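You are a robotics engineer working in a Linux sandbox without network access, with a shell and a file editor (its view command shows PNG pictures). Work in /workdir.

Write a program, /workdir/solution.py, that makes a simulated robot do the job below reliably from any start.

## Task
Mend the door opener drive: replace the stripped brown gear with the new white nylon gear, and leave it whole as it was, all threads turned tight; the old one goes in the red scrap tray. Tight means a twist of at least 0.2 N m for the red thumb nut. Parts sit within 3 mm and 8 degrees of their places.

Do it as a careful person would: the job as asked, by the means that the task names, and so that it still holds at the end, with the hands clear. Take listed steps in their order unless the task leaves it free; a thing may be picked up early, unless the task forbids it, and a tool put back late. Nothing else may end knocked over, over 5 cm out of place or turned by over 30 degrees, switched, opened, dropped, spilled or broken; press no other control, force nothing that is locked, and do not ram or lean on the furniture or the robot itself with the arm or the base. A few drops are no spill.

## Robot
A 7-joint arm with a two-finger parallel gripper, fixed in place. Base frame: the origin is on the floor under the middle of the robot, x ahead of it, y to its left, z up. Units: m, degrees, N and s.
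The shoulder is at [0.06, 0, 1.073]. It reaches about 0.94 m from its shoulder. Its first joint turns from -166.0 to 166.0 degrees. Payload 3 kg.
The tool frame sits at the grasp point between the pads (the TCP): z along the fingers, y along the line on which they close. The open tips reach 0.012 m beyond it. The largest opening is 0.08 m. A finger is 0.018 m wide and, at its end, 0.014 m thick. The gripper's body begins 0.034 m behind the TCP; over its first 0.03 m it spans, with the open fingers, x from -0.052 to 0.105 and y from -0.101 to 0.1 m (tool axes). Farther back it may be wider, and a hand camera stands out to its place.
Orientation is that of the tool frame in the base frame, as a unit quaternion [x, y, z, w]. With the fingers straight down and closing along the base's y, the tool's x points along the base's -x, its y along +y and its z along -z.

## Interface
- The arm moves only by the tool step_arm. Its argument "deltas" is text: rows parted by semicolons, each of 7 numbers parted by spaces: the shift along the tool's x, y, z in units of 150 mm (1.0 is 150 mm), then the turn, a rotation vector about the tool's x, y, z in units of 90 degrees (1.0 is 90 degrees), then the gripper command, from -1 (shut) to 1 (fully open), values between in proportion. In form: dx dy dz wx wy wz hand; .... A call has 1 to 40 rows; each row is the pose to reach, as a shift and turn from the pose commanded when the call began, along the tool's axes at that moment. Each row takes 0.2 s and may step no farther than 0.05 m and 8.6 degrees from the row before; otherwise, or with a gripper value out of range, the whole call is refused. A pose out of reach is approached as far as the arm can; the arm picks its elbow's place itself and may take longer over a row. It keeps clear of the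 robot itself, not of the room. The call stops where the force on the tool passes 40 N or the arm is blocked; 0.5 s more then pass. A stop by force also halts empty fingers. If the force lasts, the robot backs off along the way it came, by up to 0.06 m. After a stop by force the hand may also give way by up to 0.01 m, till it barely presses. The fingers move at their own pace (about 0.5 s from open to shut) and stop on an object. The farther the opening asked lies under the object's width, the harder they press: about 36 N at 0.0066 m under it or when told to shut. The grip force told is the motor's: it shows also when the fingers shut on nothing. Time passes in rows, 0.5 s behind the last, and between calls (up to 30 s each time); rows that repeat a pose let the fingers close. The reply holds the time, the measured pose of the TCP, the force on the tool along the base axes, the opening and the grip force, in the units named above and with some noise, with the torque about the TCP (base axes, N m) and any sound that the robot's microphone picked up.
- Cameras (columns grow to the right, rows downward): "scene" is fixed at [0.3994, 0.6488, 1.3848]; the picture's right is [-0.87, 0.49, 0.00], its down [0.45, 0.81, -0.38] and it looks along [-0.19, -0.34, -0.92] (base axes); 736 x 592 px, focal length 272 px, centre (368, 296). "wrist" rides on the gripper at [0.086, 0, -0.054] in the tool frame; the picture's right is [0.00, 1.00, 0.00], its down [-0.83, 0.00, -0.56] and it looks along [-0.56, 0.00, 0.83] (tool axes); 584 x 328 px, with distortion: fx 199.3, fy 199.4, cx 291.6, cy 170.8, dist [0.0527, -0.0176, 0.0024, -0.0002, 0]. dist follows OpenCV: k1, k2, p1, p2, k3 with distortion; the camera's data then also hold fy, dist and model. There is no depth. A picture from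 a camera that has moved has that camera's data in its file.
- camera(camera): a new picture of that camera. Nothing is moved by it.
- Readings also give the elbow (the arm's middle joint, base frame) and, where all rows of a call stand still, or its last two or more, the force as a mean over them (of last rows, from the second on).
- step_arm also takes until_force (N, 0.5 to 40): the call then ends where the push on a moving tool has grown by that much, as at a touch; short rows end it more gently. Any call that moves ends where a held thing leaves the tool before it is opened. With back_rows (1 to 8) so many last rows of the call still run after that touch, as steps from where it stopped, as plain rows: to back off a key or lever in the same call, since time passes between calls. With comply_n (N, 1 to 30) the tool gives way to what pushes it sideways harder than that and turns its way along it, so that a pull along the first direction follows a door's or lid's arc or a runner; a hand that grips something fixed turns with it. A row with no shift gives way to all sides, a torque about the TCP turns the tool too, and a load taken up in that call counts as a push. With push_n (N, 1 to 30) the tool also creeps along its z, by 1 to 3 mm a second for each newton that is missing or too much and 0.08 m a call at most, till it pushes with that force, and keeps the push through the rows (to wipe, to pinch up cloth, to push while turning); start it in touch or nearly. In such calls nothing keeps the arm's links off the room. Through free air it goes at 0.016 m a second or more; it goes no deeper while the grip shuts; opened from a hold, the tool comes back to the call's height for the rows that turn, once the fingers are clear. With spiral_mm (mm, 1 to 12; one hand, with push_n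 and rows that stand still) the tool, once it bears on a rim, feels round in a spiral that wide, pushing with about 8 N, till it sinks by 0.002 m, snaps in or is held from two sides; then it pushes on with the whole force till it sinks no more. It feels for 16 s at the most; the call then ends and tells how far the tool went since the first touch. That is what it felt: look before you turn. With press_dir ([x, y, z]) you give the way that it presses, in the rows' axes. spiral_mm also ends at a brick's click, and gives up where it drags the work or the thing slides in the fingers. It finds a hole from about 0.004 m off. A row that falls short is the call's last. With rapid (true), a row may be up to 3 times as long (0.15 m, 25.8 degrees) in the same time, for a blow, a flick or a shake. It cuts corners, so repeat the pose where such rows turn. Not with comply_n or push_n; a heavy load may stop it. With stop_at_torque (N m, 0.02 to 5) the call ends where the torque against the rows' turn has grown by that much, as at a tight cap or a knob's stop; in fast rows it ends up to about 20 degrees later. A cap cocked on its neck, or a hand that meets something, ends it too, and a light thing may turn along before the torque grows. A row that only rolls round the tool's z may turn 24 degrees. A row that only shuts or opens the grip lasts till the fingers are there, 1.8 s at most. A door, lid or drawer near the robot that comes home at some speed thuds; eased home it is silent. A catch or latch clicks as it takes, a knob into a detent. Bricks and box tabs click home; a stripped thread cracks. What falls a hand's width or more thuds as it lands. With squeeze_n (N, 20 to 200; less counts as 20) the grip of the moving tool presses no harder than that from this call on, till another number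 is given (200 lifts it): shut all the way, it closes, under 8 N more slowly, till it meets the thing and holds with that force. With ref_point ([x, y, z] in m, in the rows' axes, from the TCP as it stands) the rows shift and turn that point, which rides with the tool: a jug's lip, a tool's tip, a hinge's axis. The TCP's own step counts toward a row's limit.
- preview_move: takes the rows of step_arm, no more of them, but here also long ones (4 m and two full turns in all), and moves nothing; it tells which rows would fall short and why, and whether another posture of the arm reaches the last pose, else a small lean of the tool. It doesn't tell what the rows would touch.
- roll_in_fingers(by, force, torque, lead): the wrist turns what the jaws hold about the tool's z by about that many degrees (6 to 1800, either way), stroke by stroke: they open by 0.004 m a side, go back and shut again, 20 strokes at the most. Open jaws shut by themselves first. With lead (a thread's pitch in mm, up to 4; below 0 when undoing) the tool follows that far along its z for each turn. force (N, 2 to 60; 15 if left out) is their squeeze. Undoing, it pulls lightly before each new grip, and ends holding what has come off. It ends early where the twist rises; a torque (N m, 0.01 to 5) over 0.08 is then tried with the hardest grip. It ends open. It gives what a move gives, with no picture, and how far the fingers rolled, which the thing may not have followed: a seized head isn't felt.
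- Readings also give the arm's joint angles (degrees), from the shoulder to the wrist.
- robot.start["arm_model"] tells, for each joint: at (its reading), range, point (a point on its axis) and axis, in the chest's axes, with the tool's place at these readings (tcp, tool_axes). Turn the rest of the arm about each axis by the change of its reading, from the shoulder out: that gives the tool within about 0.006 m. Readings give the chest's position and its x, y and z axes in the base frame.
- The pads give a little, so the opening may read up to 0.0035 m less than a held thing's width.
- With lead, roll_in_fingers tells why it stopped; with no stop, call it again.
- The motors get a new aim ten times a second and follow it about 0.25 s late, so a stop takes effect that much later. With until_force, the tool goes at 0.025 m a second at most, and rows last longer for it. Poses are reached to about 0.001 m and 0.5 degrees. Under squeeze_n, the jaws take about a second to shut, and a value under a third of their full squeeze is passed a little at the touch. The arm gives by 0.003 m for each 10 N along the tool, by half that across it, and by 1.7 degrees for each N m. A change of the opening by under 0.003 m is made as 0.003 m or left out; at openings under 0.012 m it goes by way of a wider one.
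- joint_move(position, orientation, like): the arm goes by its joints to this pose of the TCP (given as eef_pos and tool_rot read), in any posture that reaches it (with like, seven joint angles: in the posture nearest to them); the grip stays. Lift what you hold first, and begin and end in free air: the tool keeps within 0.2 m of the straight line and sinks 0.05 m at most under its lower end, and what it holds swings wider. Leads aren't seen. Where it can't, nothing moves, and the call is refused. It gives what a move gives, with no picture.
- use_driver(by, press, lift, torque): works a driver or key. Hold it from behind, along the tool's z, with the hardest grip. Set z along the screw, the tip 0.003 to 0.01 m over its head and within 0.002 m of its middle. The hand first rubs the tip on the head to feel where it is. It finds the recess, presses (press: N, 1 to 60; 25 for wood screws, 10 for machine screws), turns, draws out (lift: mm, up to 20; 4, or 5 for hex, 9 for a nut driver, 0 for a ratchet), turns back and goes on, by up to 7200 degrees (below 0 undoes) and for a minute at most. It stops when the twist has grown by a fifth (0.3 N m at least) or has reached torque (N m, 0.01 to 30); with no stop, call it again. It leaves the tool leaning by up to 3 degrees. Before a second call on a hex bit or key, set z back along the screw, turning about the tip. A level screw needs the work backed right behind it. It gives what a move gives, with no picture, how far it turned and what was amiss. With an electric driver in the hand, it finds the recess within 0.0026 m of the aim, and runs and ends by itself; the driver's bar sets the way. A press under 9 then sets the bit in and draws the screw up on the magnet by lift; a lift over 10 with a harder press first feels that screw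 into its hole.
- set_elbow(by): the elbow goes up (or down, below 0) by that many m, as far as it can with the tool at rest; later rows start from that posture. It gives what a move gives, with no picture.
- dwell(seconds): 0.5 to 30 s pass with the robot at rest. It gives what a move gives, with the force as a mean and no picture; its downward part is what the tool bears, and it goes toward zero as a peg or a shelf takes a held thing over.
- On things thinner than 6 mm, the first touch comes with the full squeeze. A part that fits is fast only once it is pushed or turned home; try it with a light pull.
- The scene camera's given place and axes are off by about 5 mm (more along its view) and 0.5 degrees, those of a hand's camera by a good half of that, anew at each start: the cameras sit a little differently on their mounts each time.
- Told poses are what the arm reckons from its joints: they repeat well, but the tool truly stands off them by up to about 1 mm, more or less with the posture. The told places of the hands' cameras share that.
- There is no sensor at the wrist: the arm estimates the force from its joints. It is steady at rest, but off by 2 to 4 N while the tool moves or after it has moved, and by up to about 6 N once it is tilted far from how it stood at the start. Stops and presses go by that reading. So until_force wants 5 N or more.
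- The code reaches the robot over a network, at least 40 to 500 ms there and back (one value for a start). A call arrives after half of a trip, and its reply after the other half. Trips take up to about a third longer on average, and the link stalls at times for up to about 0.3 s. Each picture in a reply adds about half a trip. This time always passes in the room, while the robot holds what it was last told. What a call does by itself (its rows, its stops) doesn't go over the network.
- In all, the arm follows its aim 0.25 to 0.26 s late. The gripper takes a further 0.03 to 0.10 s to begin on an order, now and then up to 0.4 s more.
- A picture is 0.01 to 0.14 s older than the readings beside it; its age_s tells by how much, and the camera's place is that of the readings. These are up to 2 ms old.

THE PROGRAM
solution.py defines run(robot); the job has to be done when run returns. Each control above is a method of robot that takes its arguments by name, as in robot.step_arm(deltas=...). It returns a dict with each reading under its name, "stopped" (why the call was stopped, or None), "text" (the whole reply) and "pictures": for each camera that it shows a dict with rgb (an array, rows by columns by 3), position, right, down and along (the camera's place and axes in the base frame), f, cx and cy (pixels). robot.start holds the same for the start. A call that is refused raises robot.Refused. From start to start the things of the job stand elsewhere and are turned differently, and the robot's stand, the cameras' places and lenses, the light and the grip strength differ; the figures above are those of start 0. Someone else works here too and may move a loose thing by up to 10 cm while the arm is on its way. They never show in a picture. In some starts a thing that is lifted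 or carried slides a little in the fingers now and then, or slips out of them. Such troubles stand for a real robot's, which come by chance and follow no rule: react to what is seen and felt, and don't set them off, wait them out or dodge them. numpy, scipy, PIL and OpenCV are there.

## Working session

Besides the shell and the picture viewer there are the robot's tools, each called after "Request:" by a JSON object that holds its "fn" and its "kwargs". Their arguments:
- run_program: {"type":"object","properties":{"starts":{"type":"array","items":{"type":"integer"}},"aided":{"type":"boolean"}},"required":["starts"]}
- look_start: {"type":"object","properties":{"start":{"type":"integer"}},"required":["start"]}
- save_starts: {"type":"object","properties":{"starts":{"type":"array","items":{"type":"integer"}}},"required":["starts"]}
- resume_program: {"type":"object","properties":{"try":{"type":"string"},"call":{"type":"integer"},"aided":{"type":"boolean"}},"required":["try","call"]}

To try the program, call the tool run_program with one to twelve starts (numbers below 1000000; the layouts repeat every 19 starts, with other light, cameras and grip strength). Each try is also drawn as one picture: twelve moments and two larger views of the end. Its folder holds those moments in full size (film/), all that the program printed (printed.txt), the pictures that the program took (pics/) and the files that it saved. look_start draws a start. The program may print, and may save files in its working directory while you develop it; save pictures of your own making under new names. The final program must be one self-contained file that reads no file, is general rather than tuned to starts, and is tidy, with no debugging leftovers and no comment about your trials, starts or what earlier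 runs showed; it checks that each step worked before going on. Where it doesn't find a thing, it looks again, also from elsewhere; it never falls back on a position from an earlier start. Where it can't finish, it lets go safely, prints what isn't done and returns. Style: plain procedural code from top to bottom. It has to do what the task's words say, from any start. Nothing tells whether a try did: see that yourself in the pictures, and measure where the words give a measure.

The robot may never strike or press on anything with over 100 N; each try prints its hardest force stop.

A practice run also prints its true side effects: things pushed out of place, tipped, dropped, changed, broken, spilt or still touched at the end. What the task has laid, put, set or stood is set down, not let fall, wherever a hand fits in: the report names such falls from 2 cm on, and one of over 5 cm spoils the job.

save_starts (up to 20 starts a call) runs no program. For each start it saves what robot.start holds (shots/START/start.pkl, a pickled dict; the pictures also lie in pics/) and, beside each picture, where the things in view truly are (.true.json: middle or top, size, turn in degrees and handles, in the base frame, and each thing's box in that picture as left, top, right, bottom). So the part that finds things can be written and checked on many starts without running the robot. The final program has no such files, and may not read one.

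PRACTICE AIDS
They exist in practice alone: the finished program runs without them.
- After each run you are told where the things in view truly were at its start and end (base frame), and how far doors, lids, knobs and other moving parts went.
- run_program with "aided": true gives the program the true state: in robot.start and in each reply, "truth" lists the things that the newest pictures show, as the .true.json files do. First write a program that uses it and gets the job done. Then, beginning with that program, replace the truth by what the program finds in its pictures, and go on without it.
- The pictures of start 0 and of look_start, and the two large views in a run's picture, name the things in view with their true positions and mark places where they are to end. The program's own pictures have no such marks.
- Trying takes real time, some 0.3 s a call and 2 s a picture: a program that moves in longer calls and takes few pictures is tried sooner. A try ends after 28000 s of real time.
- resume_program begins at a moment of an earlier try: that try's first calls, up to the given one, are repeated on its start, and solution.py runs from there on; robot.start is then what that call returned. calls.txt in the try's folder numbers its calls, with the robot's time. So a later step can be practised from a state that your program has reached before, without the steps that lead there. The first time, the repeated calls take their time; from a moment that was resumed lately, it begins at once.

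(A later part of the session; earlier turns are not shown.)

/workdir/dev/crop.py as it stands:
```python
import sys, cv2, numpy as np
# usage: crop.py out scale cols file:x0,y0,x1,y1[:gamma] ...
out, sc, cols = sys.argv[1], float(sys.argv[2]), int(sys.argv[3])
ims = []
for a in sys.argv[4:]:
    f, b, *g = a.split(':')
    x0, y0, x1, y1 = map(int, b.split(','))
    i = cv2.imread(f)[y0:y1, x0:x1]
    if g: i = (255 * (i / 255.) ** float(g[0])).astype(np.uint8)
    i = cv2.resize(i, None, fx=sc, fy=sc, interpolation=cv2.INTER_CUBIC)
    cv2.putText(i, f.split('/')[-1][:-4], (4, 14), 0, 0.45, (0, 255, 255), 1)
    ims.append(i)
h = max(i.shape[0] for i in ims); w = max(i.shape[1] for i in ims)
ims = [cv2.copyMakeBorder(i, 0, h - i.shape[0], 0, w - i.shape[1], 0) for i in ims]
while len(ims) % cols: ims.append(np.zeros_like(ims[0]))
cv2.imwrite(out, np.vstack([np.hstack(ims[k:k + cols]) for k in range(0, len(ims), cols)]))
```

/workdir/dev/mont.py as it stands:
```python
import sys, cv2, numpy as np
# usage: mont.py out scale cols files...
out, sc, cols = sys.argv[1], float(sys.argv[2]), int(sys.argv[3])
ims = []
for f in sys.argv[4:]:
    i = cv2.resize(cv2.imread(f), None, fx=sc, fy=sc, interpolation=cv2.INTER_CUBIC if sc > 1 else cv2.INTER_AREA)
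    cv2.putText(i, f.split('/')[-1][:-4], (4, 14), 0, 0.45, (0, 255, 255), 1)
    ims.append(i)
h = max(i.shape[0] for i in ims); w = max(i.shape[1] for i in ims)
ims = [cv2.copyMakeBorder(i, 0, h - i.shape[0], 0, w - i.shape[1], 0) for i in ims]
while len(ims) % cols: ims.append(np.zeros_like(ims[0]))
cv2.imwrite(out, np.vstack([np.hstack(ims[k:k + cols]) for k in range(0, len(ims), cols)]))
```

View /workdir/pics/m.png

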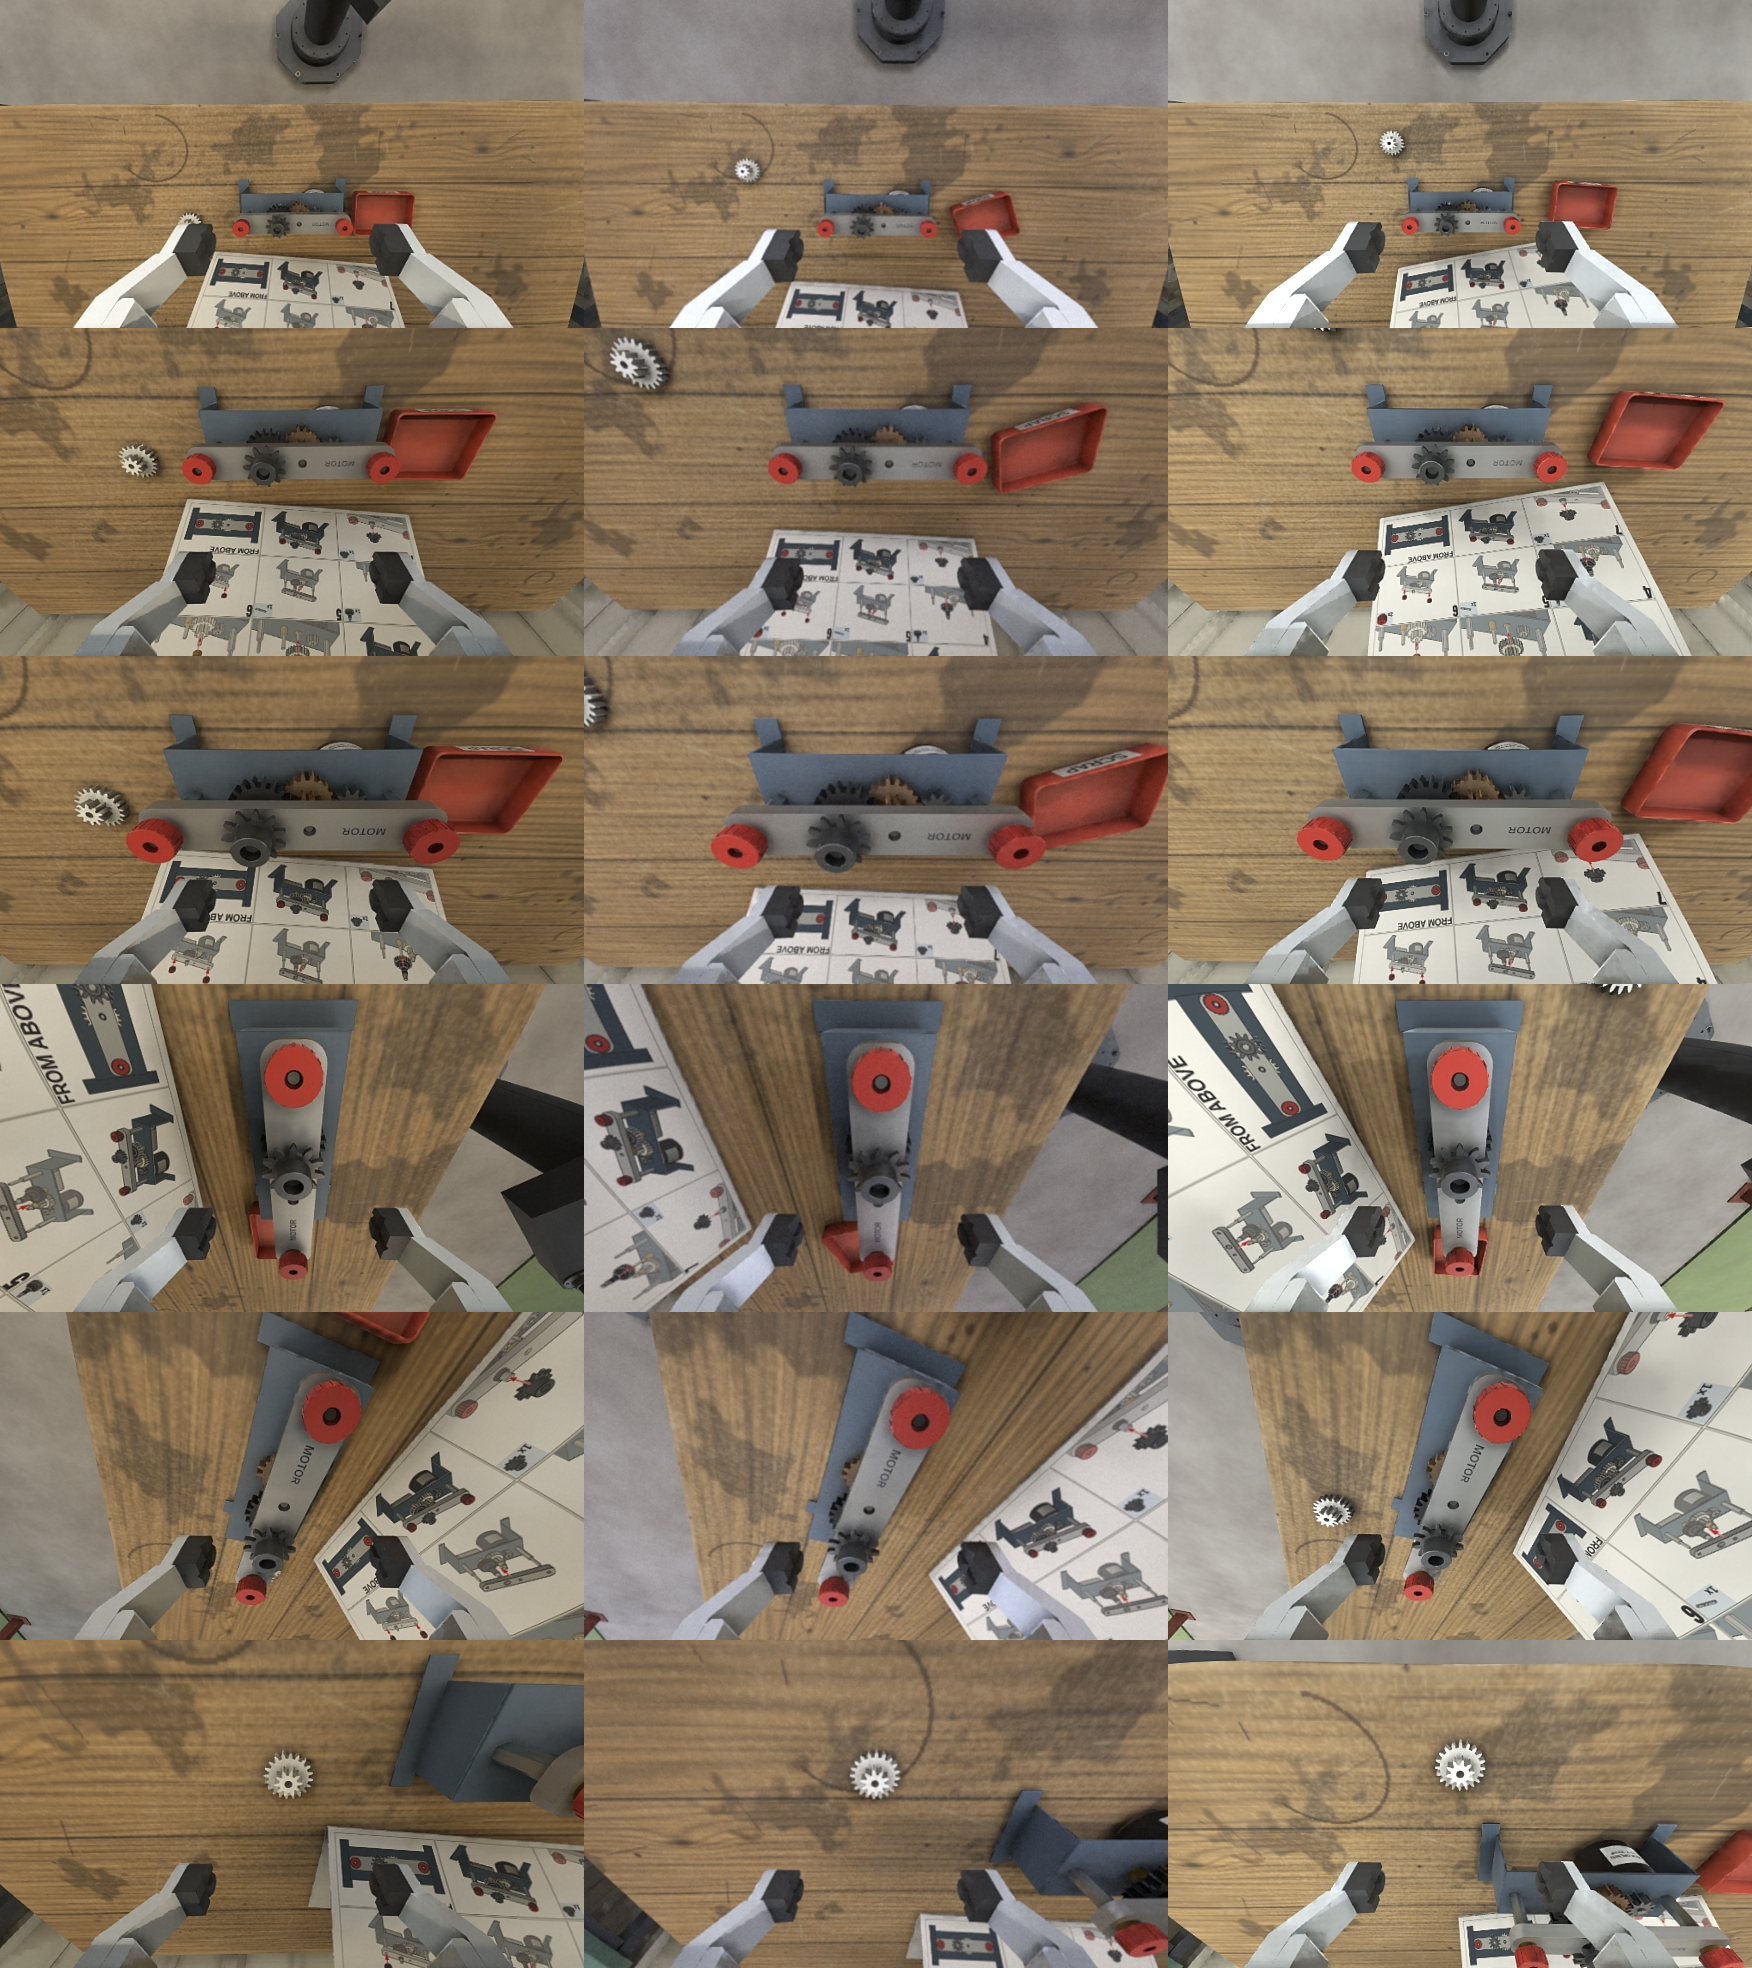

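```bash
cd /workdir; python3 dev/mont.py pics/m.png 1 3 runs/007_start0/pics/{119,123,127,129,133,137,141,143,152,158}_wrist.png runs/008_start0/pics/{165,175,181,190,201}_wrist.png runs/009_start0/pics/{242,246,250}_wrist.png
```

```text
(no output)
```

View /workdir/pics/m.png

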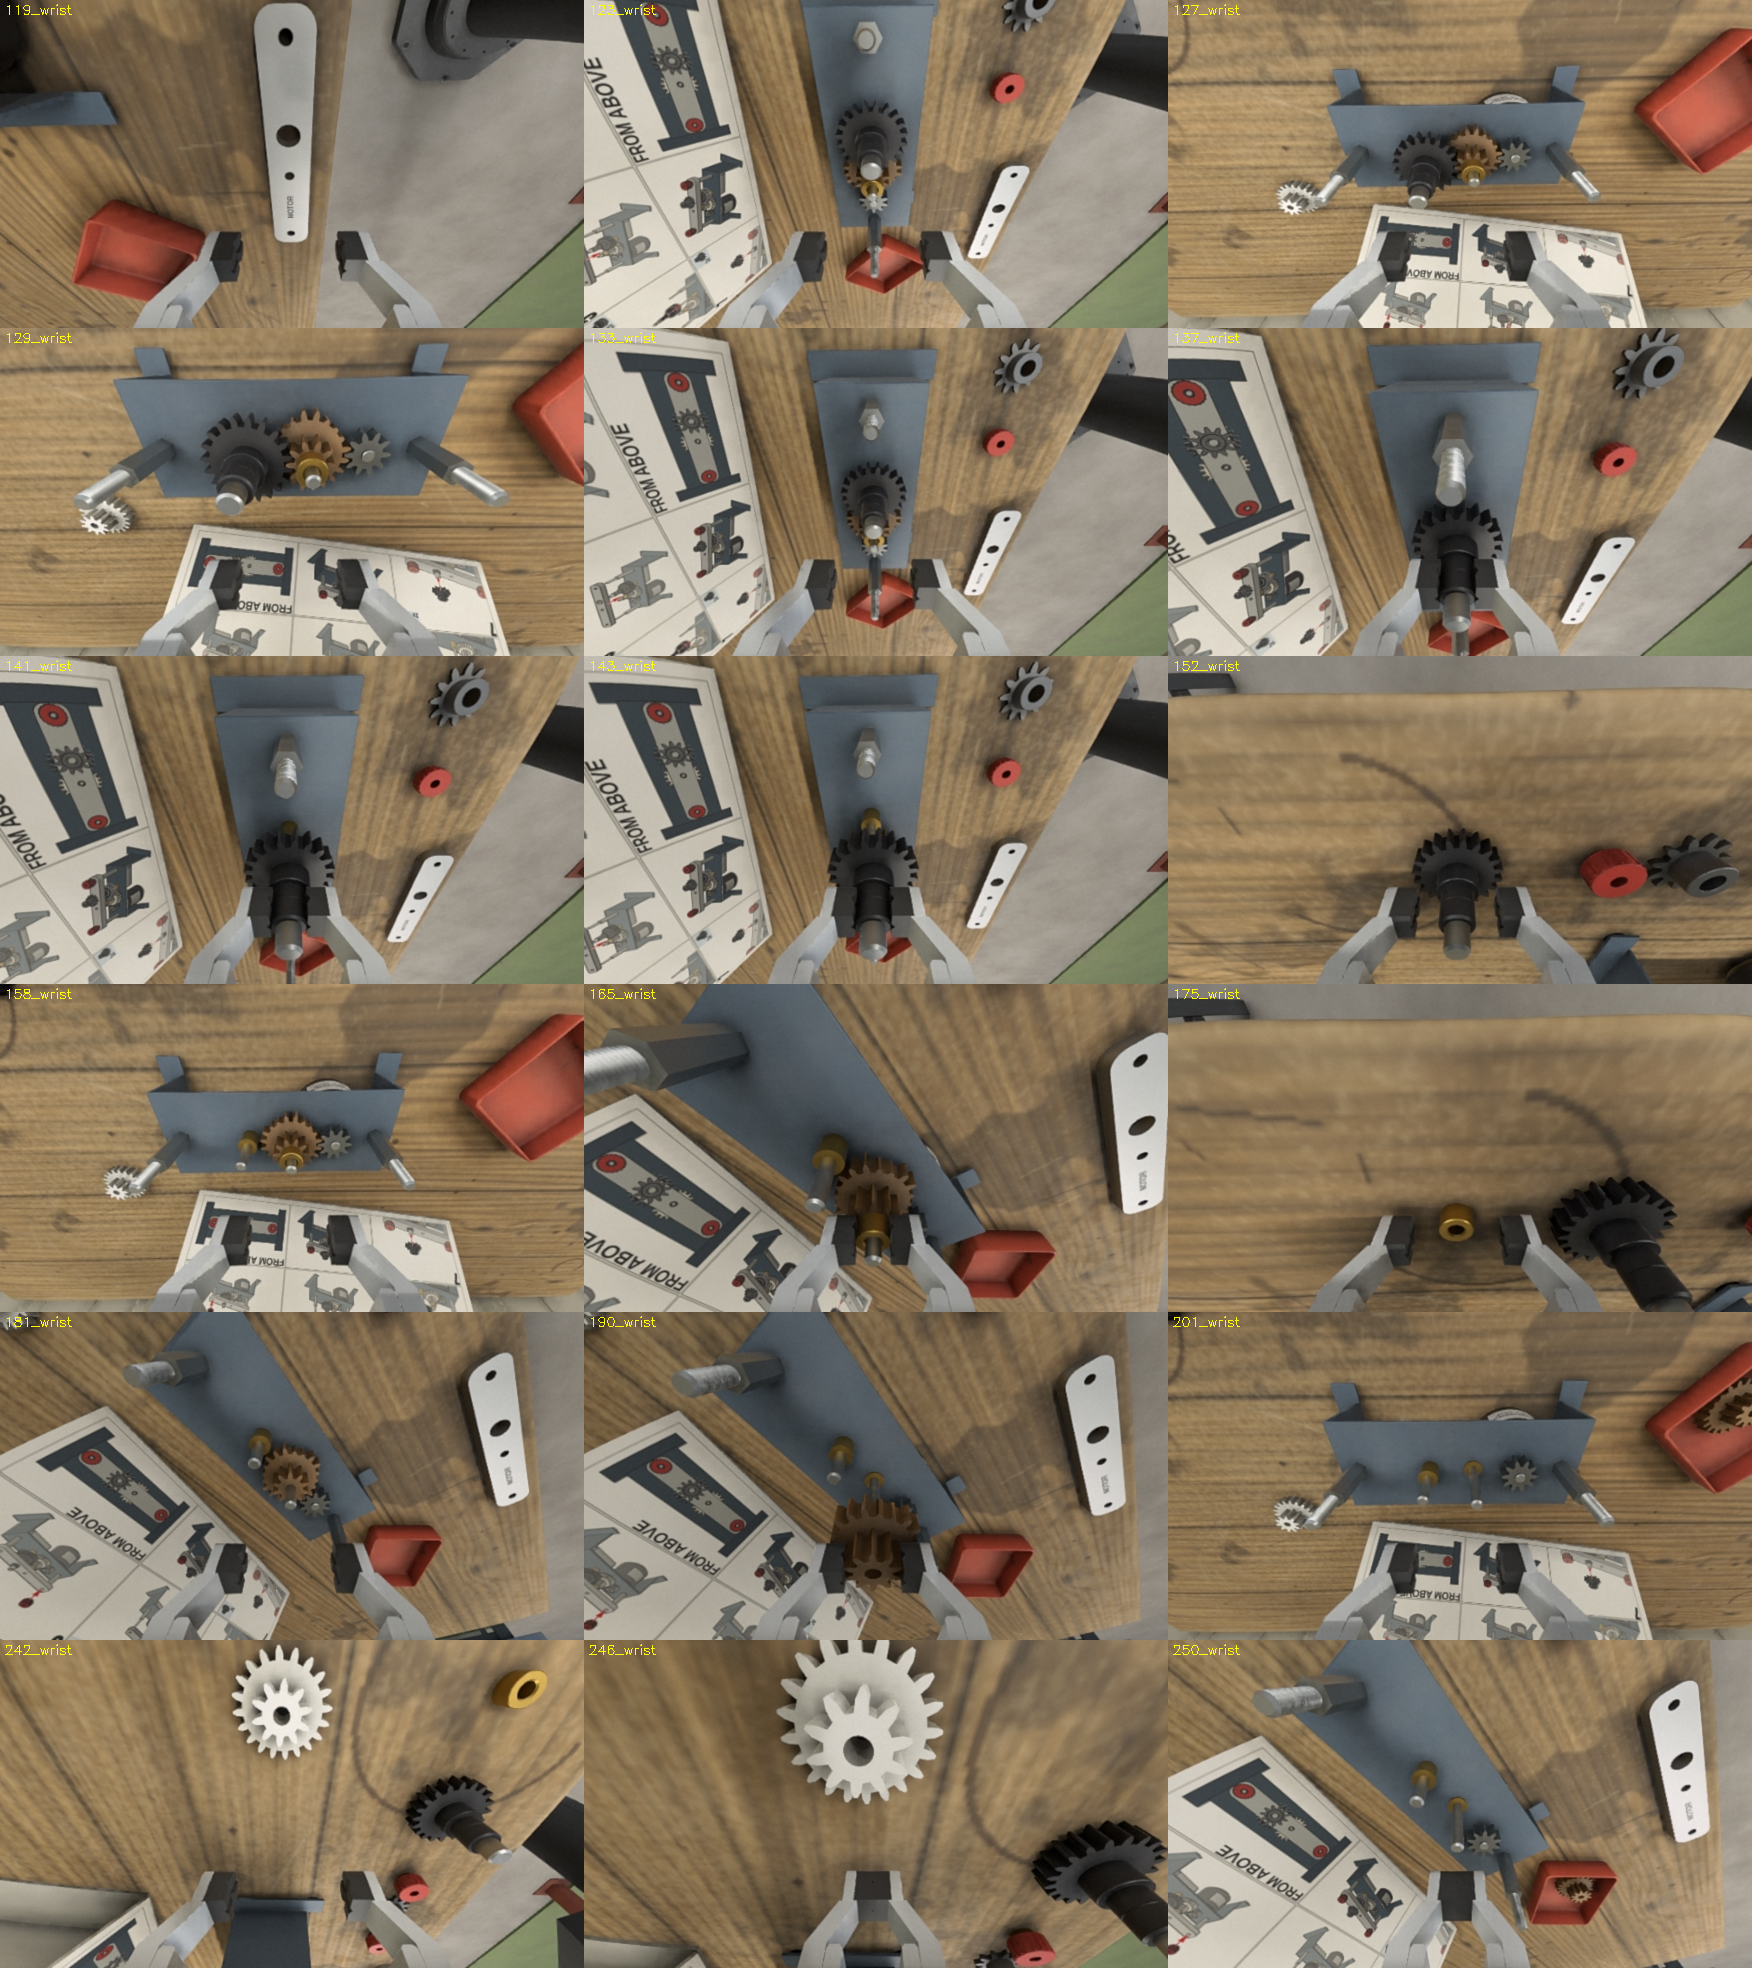

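```bash
cd /workdir; cut -c1-420 runs/005_start0/printed.txt | head -40; echo ------; cut -c1-420 runs/006_start0/printed.txt | grep -v PIC | head -50; sed -n '/^def run/,$p' runs/006_start0/solution.py
```

```text
roll t 136.3 p [0.5814, 0.5433, 0.8835] F [0.9, 1.1, -0.9] T [-0.01, 0.07, -0.08] open 0.0418 g 0.0 stop None
     ['mean force: [0.98, 1.24, -0.98]', 'fingers rolled: -720.0', 'strokes: 5']
[23.1, 55.0, 35.2, 71.0, -32.2, 63.0, -169.1]
PIC rolled [('red thumb nut', [0.445, 0.656, 0.873], [0.028, 0.028, 0.018], -40.0, 0, [0.864, 0.882]), ('red thumb nut', [0.582, 0.542, 0.877], [0.028, 0.028, 0.018], -38.0, 0, [0.868, 0.886])]
roll t 196.5 p [0.5818, 0.5434, 0.8858] F [-1.0, 0.3, -0.9] T [0.07, -0.12, 0.11] open 0.0418 g 0.2 stop None
     ['mean force: [-0.98, 0.24, -0.81]', 'fingers rolled: -720.0', 'strokes: 5']
[21.9, 55.5, 37.0, 70.9, -32.9, 63.4, -169.5]
PIC rolled [('red thumb nut', [0.445, 0.656, 0.873], [0.028, 0.028, 0.018], -40.0, 0, [0.864, 0.882]), ('red thumb nut', [0.582, 0.542, 0.879], [0.028, 0.028, 0.018], -37.0, 0, [0.87, 0.888])]
roll t 228.2 p [0.5809, 0.5434, 0.8918] F [-0.6, 1.2, -1.5] T [-0.1, -0.14, -0.09] open 0.0269 g 27.0 stop it has come off its thread and is still held
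     ['fingers rolled: -380.0', 'strokes: 3', 'stopped: it has come off its thread and is still held']
[20.1, 55.9, 40.1, 71.2, -35.9, 64.5, -188.3]
PIC rolled [('red thumb nut', [0.445, 0.656, 0.873], [0.028, 0.028, 0.018], -40.0, 0, [0.864, 0.882]), ('red thumb nut', [0.582, 0.542, 0.885], [0.028, 0.028, 0.018], -17.0, 0, [0.876, 0.894])]
up t 230.6 p [0.5808, 0.5435, 0.9121] F [0.6, 1.5, -1.2] T [-0.21, 0.21, 0.02] open 0.0269 g 35.9 stop None
PIC up [('red thumb nut', [0.445, 0.656, 0.873], [0.028, 0.028, 0.018], -40.0, 0, [0.864, 0.882]), ('red thumb nut', [0.582, 0.542, 0.906], [0.028, 0.028, 0.018], -17.0, 0, [0.897, 0.915])]
------
yaw now 70.62272140051923
[39.8, 46.1, 9.5, 70.5, -7.6, 63.8, -0.4]
set t 246.4 p [0.5474, 0.3887, 0.7554] F [0.3, -0.2, -0.1] T [0.07, -0.1, 0.01] open 0.0269 g 35.4 stop stopped in row 13: the force on the tool changed by as much as was asked; the commanded pose now lies on the row's line, as far along as the tool got
     ["stopped in row 13: the force on the tool changed by as much as was asked; the commanded pose now lies on the row's line, as far along as the tool got"]
down t 256.5 p [0.446, 0.6559, 0.8796] F [-0.1, 1.5, 0.5] T [-0.23, 0.07, 0.01] open 0.0449 g 0.0 stop None
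     ['mean force: [-0.17, 1.62, 0.44]']
roll t 328.9 p [0.4442, 0.6566, 0.8838] F [-0.5, 1.9, -0.7] T [-0.19, -0.16, -0.08] open 0.042 g 0.1 stop None
     ['mean force: [-0.26, 1.93, -0.74]', 'fingers rolled: -941.0', 'strokes: 7']
[34.3, 59.1, 41.5, 67.3, -39.0, 66.4, -194.8]
roll t 402.0 p [0.4444, 0.6577, 0.8861] F [-0.6, 2.2, 0.8] T [-0.1, 0.0, -0.12] open 0.0418 g 0.1 stop None
     ['mean force: [-0.62, 2.12, 0.72]', 'fingers rolled: -900.0', 'strokes: 6']
[33.9, 58.8, 41.6, 67.7, -38.2, 65.7, -195.7]
roll t 432.7 p [0.4445, 0.6564, 0.8928] F [0.2, 1.9, -0.7] T [-0.22, -0.02, -0.11] open 0.0269 g 28.0 stop it has come off its thread and is still held
     ['fingers rolled: -350.0', 'strokes: 3', 'stopped: it has come off its thread and is still held']
[34.2, 57.7, 40.8, 68.0, -36.7, 65.7, -186.0]
up t 434.4 p [0.4445, 0.6564, 0.9128] F [1.3, 1.5, -1.0] T [-0.27, 0.01, -0.02] open 0.0269 g 35.7 stop None
yaw now 81.23840965455953
[54.0, 48.1, 9.0, 66.6, -7.8, 65.8, 13.1]
set t 450.6 p [0.4552, 0.4655, 0.7558] F [-0.1, 0.2, -0.1] T [-0.07, -0.12, -0.12] open 0.0269 g 35.2 stop stopped in row 13: the force on the tool changed by as much as was asked; the commanded pose now lies on the row's line, as far along as the tool got
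     ["stopped in row 13: the force on the tool changed by as much as was asked; the commanded pose now lies on the row's line, as far along as the tool got"]
[36.6, 48.9, 24.5, 71.1, -20.7, 64.1, -77.4]
down t 464.3 p [0.5135, 0.5987, 0.8646] F [0.6, 0.7, 0.5] T [-0.23, 0.12, -0.06] open 0.0598 g 0.1 stop None
     ['mean force: [0.62, 0.79, 0.45]']
grip t 466.7 p [0.5139, 0.5989, 0.865] F [0.6, 1.4, 0.9] T [-0.31, 0.06, -0.05] open 0.0359 g 35.9 stop None
     ['mean force: [0.83, 1.76, 0.72]']
up t 468.8 p [0.5142, 0.599, 0.8662] F [1.6, 2.3, -7.8] T [-0.25, 0.11, -0.08] open 0.0359 g 35.8 stop None
     ['mean force: [1.58, 2.65, -7.44]']
up t 470.9 p [0.5138, 0.5985, 0.875] F [3.1, 4.5, -8.4] T [-0.26, -0.14, -0.11] open 0.0359 g 36.2 stop None
     ['mean force: [3.14, 4.56, -8.44]']
up t 473.3 p [0.5131, 0.5999, 0.8905] F [-1.6, 1.9, -3.0] T [-0.32, -0.24, -0.11] open 0.0359 g 36.3 stop None
     ['mean force: [-0.27, 1.33, -5.05]']
up t 475.4 p [0.5134, 0.5984, 0.8939] F [-0.1, 2.4, -3.2] T [-0.36, -0.17, -0.16] open 0.0359 g 36.2 stop None
     ['mean force: [-0.4, 2.13, -3.14]']
up t 478.2 p [0.5139, 0.5992, 0.913] F [-0.2, 2.5, -4.1] T [-0.34, -0.23, -0.17] open 0.0359 g 35.9 stop None
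     ['mean force: [-0.42, 2.25, -3.8]']
def run(robot):
    note(robot.start); S['hand'] = -1
    if 'p' not in S: note(robot.dwell(seconds=0.5))
    yaw = -39.8
    P = frame([0.5137, 0.599], yaw)
    R = down(yaw - 90)
    move(robot, S['p'] + 0.02 * Z)
    # unwind
    y0 = np.degrees(np.arctan2(S['R'][1, 0], S['R'][0, 0])); print('yaw now', y0)
    move(robot, S['p'], down(yaw)); move(robot, S['p'], R); print(S['r']['joint angles'])
    pic(robot, 'stud', ['nut'])
    move(robot, P(0.16, -0.14, 0.93), R)
    move(robot, P(0.16, -0.14, 0.775), R)
    show('set', move(robot, P(0.16, -0.14, 0.75), R, until_force=6, step=0.002)); pic(robot, 'set', ['nut'])
    grip(robot, hand(0.045)); pic(robot, 'open', ['nut'])
    move(robot, P(0.16, -0.14, 0.93), R)
    move(robot, P(-0.089, 0, 0.92), R)
    show('down', move(robot, P(-0.089, 0, 0.879), R, until_force=8, hold=2))
    for k in range(4):
        r = note(robot.roll_in_fingers(by=-1800, force=30, lead=-1.25)); show('roll', r); print(r['joint angles'])
        if r['opening'] < 0.03: break
    S['hand'] = -1
    show('up', move(robot, S['p'] + 0.02 * Z, until_force=10)); pic(robot, 'up', ['nut'])
    move(robot, S['p'] + 0.02 * Z)
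    print('yaw now', np.degrees(np.arctan2(S['R'][1, 0], S['R'][0, 0])))
    if S['r']['joint angles'][6] < -90: move(robot, S['p'], down(yaw))
    move(robot, S['p'], R); print(S['r']['joint angles'])
    move(robot, P(0.04, -0.14, 0.93), R)
    move(robot, P(0.04, -0.14, 0.775), R)
    show('set', move(robot, P(0.04, -0.14, 0.75), R, until_force=6, step=0.002)); pic(robot, 'set', ['nut'])
    grip(robot, hand(0.06))
    move(robot, P(0.04, -0.14, 0.93), R)
    move(robot, P(0, 0, 0.92), R); pic(robot, 'bridge', ['bridge'])
    R2 = down(yaw)
    move(robot, P(0, 0, 0.92), R2); pic(robot, 'bridge', ['bridge']); print(S['r']['joint angles'])
    show('down', move(robot, P(0, 0, 0.865), R2, until_force=8, hold=2)); pic(robot, 'at bridge', ['bridge'])
    show('grip', grip(robot, -1)); pic(robot, 'gripped', ['bridge'])
    for dz in (0.004, 0.01, 0.02, 0.03, 0.05):
        show('up', move(robot, P(0, 0, 0.865 + dz), R2, until_force=15, hold=2)); pic(robot, 'lift', ['bridge', 'output', 'spacer'])
```

```bash
cd /workdir; cut -c1-330 runs/010_start0/printed.txt | head -50; sed -n '/^def run/,$p' runs/010_start0/solution.py
```

```text
down t 774.9 p [0.4556, 0.4649, 0.7546] F [0.0, 0.4, -0.1] T [-0.07, 0.11, -0.06] open 0.0399 g 0.1 stop None
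     ['mean force: [-0.06, 0.39, 0.13]']
grip t 776.2 p [0.4556, 0.4649, 0.7546] F [0.0, 0.2, 0.0] T [-0.05, 0.11, -0.06] open 0.0269 g 35.8 stop None
     ['mean force: [-0.01, 0.27, 0.02]']
PIC gripped [('red thumb nut', [0.456, 0.464, 0.749], [0.028, 0.028, 0.018], 140.0, 0, [0.74, 0.758]), ('red thumb nut', [0.547, 0.387, 0.749], [0.028, 0.028, 0.018], 143.0, 0, [0.74, 0.758])]
[49.1, 50.2, 16.2, 67.6, -14.2, 63.7, 16.0]
roll t 783.3 p [0.4466, 0.6566, 0.9113] F [0.6, 2.3, -0.4] T [-0.38, 0.05, 0.02] open 0.0269 g 35.8 stop None
[34.3, 57.5, 42.1, 65.8, -37.4, 69.4, -154.5]
PIC over stud [('red thumb nut', [0.446, 0.654, 0.892], [0.028, 0.028, 0.018], -41.0, 1, [0.883, 0.901]), ('red thumb nut', [0.547, 0.387, 0.749], [0.028, 0.028, 0.018], 143.0, 0, [0.74, 0.758])]
on t 787.9 p [0.444, 0.6571, 0.8859] F [-1.3, 2.9, 0.6] T [-0.24, 0.06, -0.13] open 0.0269 g 36.2 stop stopped in row 8: the force on the tool changed by as much as was asked; the commanded pose now lies on the row's line, as far along as the tool got
     ["stopped in row 8: the force on the tool changed by as much as was asked; the commanded pose now lies on the row's line, as far along as the tool got"]
PIC on stud [('red thumb nut', [0.445, 0.655, 0.88], [0.028, 0.028, 0.018], -40.0, 0, [0.871, 0.889]), ('red thumb nut', [0.547, 0.387, 0.749], [0.028, 0.028, 0.018], 143.0, 0, [0.74, 0.758])]
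turn t 793.1 p [0.445, 0.6564, 0.8849] F [-4.0, 2.6, 4.1] T [-0.35, 0.08, -0.08] open 0.0269 g 36.0 stop None
[62.5, 51.0, -4.5, 68.4, 4.1, 60.5, 112.6] [0.461, 0.887, 0.002, -0.001]
PIC turned [('red thumb nut', [0.445, 0.655, 0.879], [0.028, 0.028, 0.018], 35.0, 0, [0.87, 0.888]), ('red thumb nut', [0.547, 0.387, 0.749], [0.028, 0.028, 0.018], 143.0, 0, [0.74, 0.758])]
back t 798.8 p [0.4443, 0.6568, 0.8823] F [-0.6, 2.8, 0.5] T [-0.15, 0.33, -0.05] open 0.0267 g 36.0 stop None
     ['mean force: [0.22, 1.9, 0.2]']
[35.0, 58.8, 40.1, 67.2, -37.2, 66.0, -154.8] [0.905, 0.425, 0.003, -0.001]
turn t 803.1 p [0.4452, 0.6563, 0.8814] F [-1.0, 0.6, 5.6] T [-0.43, 0.24, -0.09] open 0.0267 g 36.1 stop None
[63.4, 51.2, -5.8, 68.9, 5.2, 59.7, 112.2] [0.461, 0.887, 0.004, 0.0]
PIC turned [('red thumb nut', [0.445, 0.655, 0.878], [0.028, 0.028, 0.018], 110.0, 0, [0.869, 0.887]), ('red thumb nut', [0.547, 0.387, 0.749], [0.028, 0.028, 0.018], 143.0, 0, [0.74, 0.758])]
back t 808.8 p [0.4445, 0.6564, 0.8786] F [-0.5, 4.0, -0.6] T [-0.34, 0.15, 0.04] open 0.0275 g 36.0 stop None
     ['mean force: [0.75, 3.15, -0.53]']
[35.5, 58.8, 39.2, 67.1, -36.7, 65.7, -154.8] [0.906, 0.423, 0.003, 0.001]
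turn t 813.3 p [0.4454, 0.6558, 0.8777] F [-4.5, 0.4, 3.7] T [-0.28, -0.08, -0.08] open 0.0275 g 36.0 stop None
[64.0, 51.5, -6.6, 69.1, 5.8, 59.3, 111.9] [0.461, 0.887, 0.004, 0.002]
back t 817.8 p [0.4464, 0.6531, 0.8738] F [-0.7, -4.8, 0.9] T [-0.27, 0.07, 0.07] open 0.0 g 28.4 stop None
     ['mean force: [-3.04, -6.57, -0.45]']
[35.2, 58.8, 38.9, 67.9, -36.5, 64.9, -155.1] [0.905, 0.424, 0.002, 0.0]
turn t 820.0 p [0.4389, 0.6574, 0.875] F [-2.5, -1.3, 2.5] T [-0.27, 0.03, -0.05] open 0.0 g 0.1 stop stopped in row 5: the force on the tool passed its limit at 44 N (the readings are from after the stop); the commanded pose is now the measured one
     ['stops so far: 1, the hardest at 44 N', 'stopped in row 5: the force on the tool passed its limit at 44 N (the readings are from after the stop); the commanded pose is now the measured one']
[42.5, 54.3, 26.8, 69.7, -25.2, 60.8, -78.3] [0.965, -0.261, 0.005, -0.006]
back t 824.9 p [0.4367, 0.6583, 0.8732] F [-5.3, 1.2, -1.6] T [-0.29, 0.14, 0.07] open 0.0362 g 0.0 stop None
     ['out of reach, approached as far as the arm can: row 8 (row 8: joint 7 at its end (1 is at the shoulder); short by 0.0 m and 21.0 degrees)', 'stops so far: 1, the hardest at 44 N']
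[22.0, 81.6, 79.2, 65.4, -78.0, 83.6, -209.3] [0.536, 0.844, 0.003, 0.001]
turn t 829.2 p [0.4395, 0.6584, 0.8491] F [-0.2, 2.8, -0.5] T [-0.42, -0.07, -0.01] open 0.0 g 26.7 stop None
     ['stops so far: 1, the hardest at 44 N']
[32.8, 63.6, 44.8, 67.4, -44.8, 65.1, 69.5] [-0.081, 0.997, 0.001, 0.008]
PIC turned [('red thumb nut', [0.47, 0.698, 0.878], [0.028, 0.028, 0.018], -144.0, 0, [0.869, 0.887]), ('red thumb nut', [0.547, 0.387, 0.749], [0.028, 0.028, 0.018], 143.0, 0, [0.74, 0.758])]
back t 834.5 p [0.4413, 0.6565, 0.8496] F [0.3, -2.3, 2.7] T [-0.07, -0.04, -0.19] open 0.0 g 27.8 stop None
     ['mean force: [-1.0, -3.76, 4.69]', 'stops so far: 1, the hardest at 44 N']
[21.8, 82.7, 77.2, 65.7, -78.7, 80.9, -208.5] [0.542, 0.84, 0.008, 0.003]
roll t 836.9 p [0.44, 0.6563, 0.8493] F [-0.7, 0.5, -0.9] T [-0.3, -0.05, -0.11] open 0.0 g 28.5 stop the jaws are shut, and hold nothing
     ['mean force: [-0.36, 0.28, -0.46]', 'stops so far: 1, the hardest at 44 N', 'fingers rolled: 0.0', 'strokes: 0', 'stopped: the jaws are shut, and hold nothing']
[21.5, 82.6, 77.2, 66.2, -78.5, 80.8, -208.2]
PIC rolled [('red thumb nut', [0.473, 0.702, 0.878], [0.028, 0.028, 0.018], 177.0, 0, [0.869, 0.887]), ('red thumb nut', [0.547, 0.387, 0.749], [0.028, 0.028, 0.018], 143.0, 0, [0.74, 0.758])]
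grip t 838.6 p [0.44, 0.6563, 0.8494] F [-0.6, 0.6, -0.9] T [-0.3, -0.04, -0.1] open 0.0 g 28.1 stop None
     ['mean force: [-0.68, 0.48, -0.92]', 'stops so far: 1, the hardest at 44 N']
twist t 840.1 p [0.4398, 0.6565, 0.8495] F [0.7, 0.8, -0.4] T [-0.25, 0.08, -0.14] open 0.0 g 28.0 stop None
     ['mean force: [0.74, 0.9, -0.18]', 'stops so far: 1, the hardest at 44 N']
def run(robot):
    note(robot.start); S['hand'] = -1
    if 'p' not in S: note(robot.dwell(seconds=0.5))
    yaw = -39.8
    P = frame([0.5137, 0.599], yaw)
    R = down(yaw - 90); R2 = down(yaw); R3 = down(yaw - 36)
    grip(robot, hand(0.05))
    move(robot, P(0, 0, 0.93), R2)
    c = np.array([0.4558, 0.4652, 0])
    move(robot, c + 0.93 * Z, R, hand=hand(0.04))
    move(robot, c + 0.78 * Z, R)
    show('down', move(robot, c + 0.755 * Z, R, until_force=8, hold=2))
    show('grip', grip(robot, -1)); pic(robot, 'gripped', ['nut'])
    move(robot, c + 0.93 * Z)
    move(robot, P(-0.089, 0, 0.91), R)
    print(S['r']['joint angles'])
    show('roll', roll(robot, -180, -1)); print(S['r']['joint angles'])
    move(robot, P(-0.089, 0, 0.897), hold=2); pic(robot, 'over stud', ['nut'])
    show('on', move(robot, P(-0.089, 0, 0.88), until_force=8, step=0.002)); pic(robot, 'on stud', ['nut'])
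    op = hand(0.037)
    for k in range(5):
        show('turn', roll(robot, 285, -1, push_n=5)); print(S['r']['joint angles'], S['r']['tool_rot'])
        if k in (0, 1, 4): pic(robot, 'turned', ['nut'])
        show('back', roll(robot, -285, op, pre=[op], post=[op, -1])); print(S['r']['joint angles'], S['r']['tool_rot'])
    for k in range(2):
        r = note(robot.roll_in_fingers(by=1000, force=30, lead=1.25, torque=0.3)); show('roll', r); print(r['joint angles']); pic(robot, 'rolled', ['nut'])
        if r['stopped']: break
    # measure the twist
    show('grip', grip(robot, -1))
    for k in range(3):
        show('twist', roll(robot, 2, -1, post=[-1, -1])); print(S['r']['tool_rot'])
    pic(robot, 'twisted', ['nut'])
    for k in range(8):
        show('untwist', roll(robot, -2, -1, post=[-1, -1])); print(S['r']['tool_rot'])
    pic(robot, 'untwisted', ['nut'])
```

```bash
cd /workdir; python3 dev/crop.py pics/m.png 3 2 runs/007_start0/pics/129_wrist.png:60,0,350,200:0.8 runs/007_start0/pics/129_wrist.png:260,0,550,200:0.8 runs/007_start0/pics/133_wrist.png:160,0,460,280:0.8 runs/009_start0/pics/246_wrist.png:130,0,430,280; python3 - <<'E'
import pickle,numpy as np
for i in range(19):
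    s=pickle.load(open(f'/workdir/shots/{i}/start.pkl','rb'))
    w=s['pictures']['wrist']
    print(i,s['chest position'],s['arm_model']['joints'][1]['point'] if isinstance(s['arm_model'],dict) and 'joints' in s['arm_model'] else '', w['f'],w['cx'],w['dist'],w['rgb'].shape)
print(s['arm_model'])
E
```

```text
0 [-0.0001, 0.0, 1.0728]  199.3 291.6 [ 0.0527 -0.0176  0.0024 -0.0002  0.    ] (328, 584, 3)
1 [0.0001, 0.0, 1.0732]  199.3 291.6 [ 0.0527 -0.0176  0.0024 -0.0002  0.    ] (328, 584, 3)
2 [0.0001, -0.0001, 1.073]  199.3 291.6 [ 0.0527 -0.0176  0.0024 -0.0002  0.    ] (328, 584, 3)
3 [-0.0, -0.0001, 1.0729]  199.3 291.6 [ 0.0527 -0.0176  0.0024 -0.0002  0.    ] (328, 584, 3)
4 [0.0001, 0.0001, 1.0731]  199.3 291.6 [ 0.0527 -0.0176  0.0024 -0.0002  0.    ] (328, 584, 3)
5 [-0.0, -0.0001, 1.073]  199.3 291.6 [ 0.0527 -0.0176  0.0024 -0.0002  0.    ] (328, 584, 3)
6 [0.0, -0.0001, 1.0731]  199.3 291.6 [ 0.0527 -0.0176  0.0024 -0.0002  0.    ] (328, 584, 3)
7 [-0.0001, 0.0, 1.0728]  199.3 291.6 [ 0.0527 -0.0176  0.0024 -0.0002  0.    ] (328, 584, 3)
8 [0.0001, -0.0001, 1.0732]  199.3 291.6 [ 0.0527 -0.0176  0.0024 -0.0002  0.    ] (328, 584, 3)
9 [-0.0002, -0.0001, 1.0731]  199.3 291.6 [ 0.0527 -0.0176  0.0024 -0.0002  0.    ] (328, 584, 3)
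10 [0.0003, 0.0001, 1.0731]  199.3 291.6 [ 0.0527 -0.0176  0.0024 -0.0002  0.    ] (328, 584, 3)
11 [0.0001, -0.0001, 1.0731]  199.3 291.6 [ 0.0527 -0.0176  0.0024 -0.0002  0.    ] (328, 584, 3)
12 [0.0002, -0.0001, 1.0731]  199.3 291.6 [ 0.0527 -0.0176  0.0024 -0.0002  0.    ] (328, 584, 3)
13 [-0.0001, -0.0001, 1.073]  199.3 291.6 [ 0.0527 -0.0176  0.0024 -0.0002  0.    ] (328, 584, 3)
14 [-0.0001, 0.0001, 1.0729]  199.3 291.6 [ 0.0527 -0.0176  0.0024 -0.0002  0.    ] (328, 584, 3)
15 [0.0, -0.0001, 1.073]  199.3 291.6 [ 0.0527 -0.0176  0.0024 -0.0002  0.    ] (328, 584, 3)
16 [-0.0002, -0.0001, 1.0729]  199.3 291.6 [ 0.0527 -0.0176  0.0024 -0.0002  0.    ] (328, 584, 3)
17 [0.0001, -0.0001, 1.073]  199.3 291.6 [ 0.0527 -0.0176  0.0024 -0.0002  0.    ] (328, 584, 3)
18 [-0.0, -0.0002, 1.073]  199.3 291.6 [ 0.0527 -0.0176  0.0024 -0.0002  0.    ] (328, 584, 3)
{'at': [65.53, -22.27, 19.43, 130.76, 7.63, 70.62, 81.04], 'range': [[-164.0, 164.0], [-99.0, 99.0], [-164.0, 164.0], [6.0, 174.0], [-164.0, 164.0], [-33.0, 179.0], [-209.0, 119.0]], 'point': [[0.06, 0.0, 0.0], [0.06, 0.0, 0.0], [0.0104, -0.109, 0.2924], [0.0152, -0.0321, 0.3219], [0.065, 0.3542, 0.2709], [0.065, 0.3542, 0.2709], [0.0788, 0.4409, 0.1638]], 'axis': [[0.0, 0.0, 1.0], [-0.9102, 0.4142, 0.0], [-0.157, -0.3449, 0.9254], [-0.9859, 0.1104, -0.1261], [0.1469, 0.9313, -0.3334], [-0.9878, 0.1555, -0.001], [0.0007, -0.0018, -1.0]], 'slides': [False, False, False, False, False, False, False], 'tcp': [0.0788, 0.4407, 0.0638], 'tool_axes': [[-1.0, -0.0003, -0.0007], [-0.0003, 1.0, -0.0018], [0.0007, -0.0018, -1.0]]}
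```

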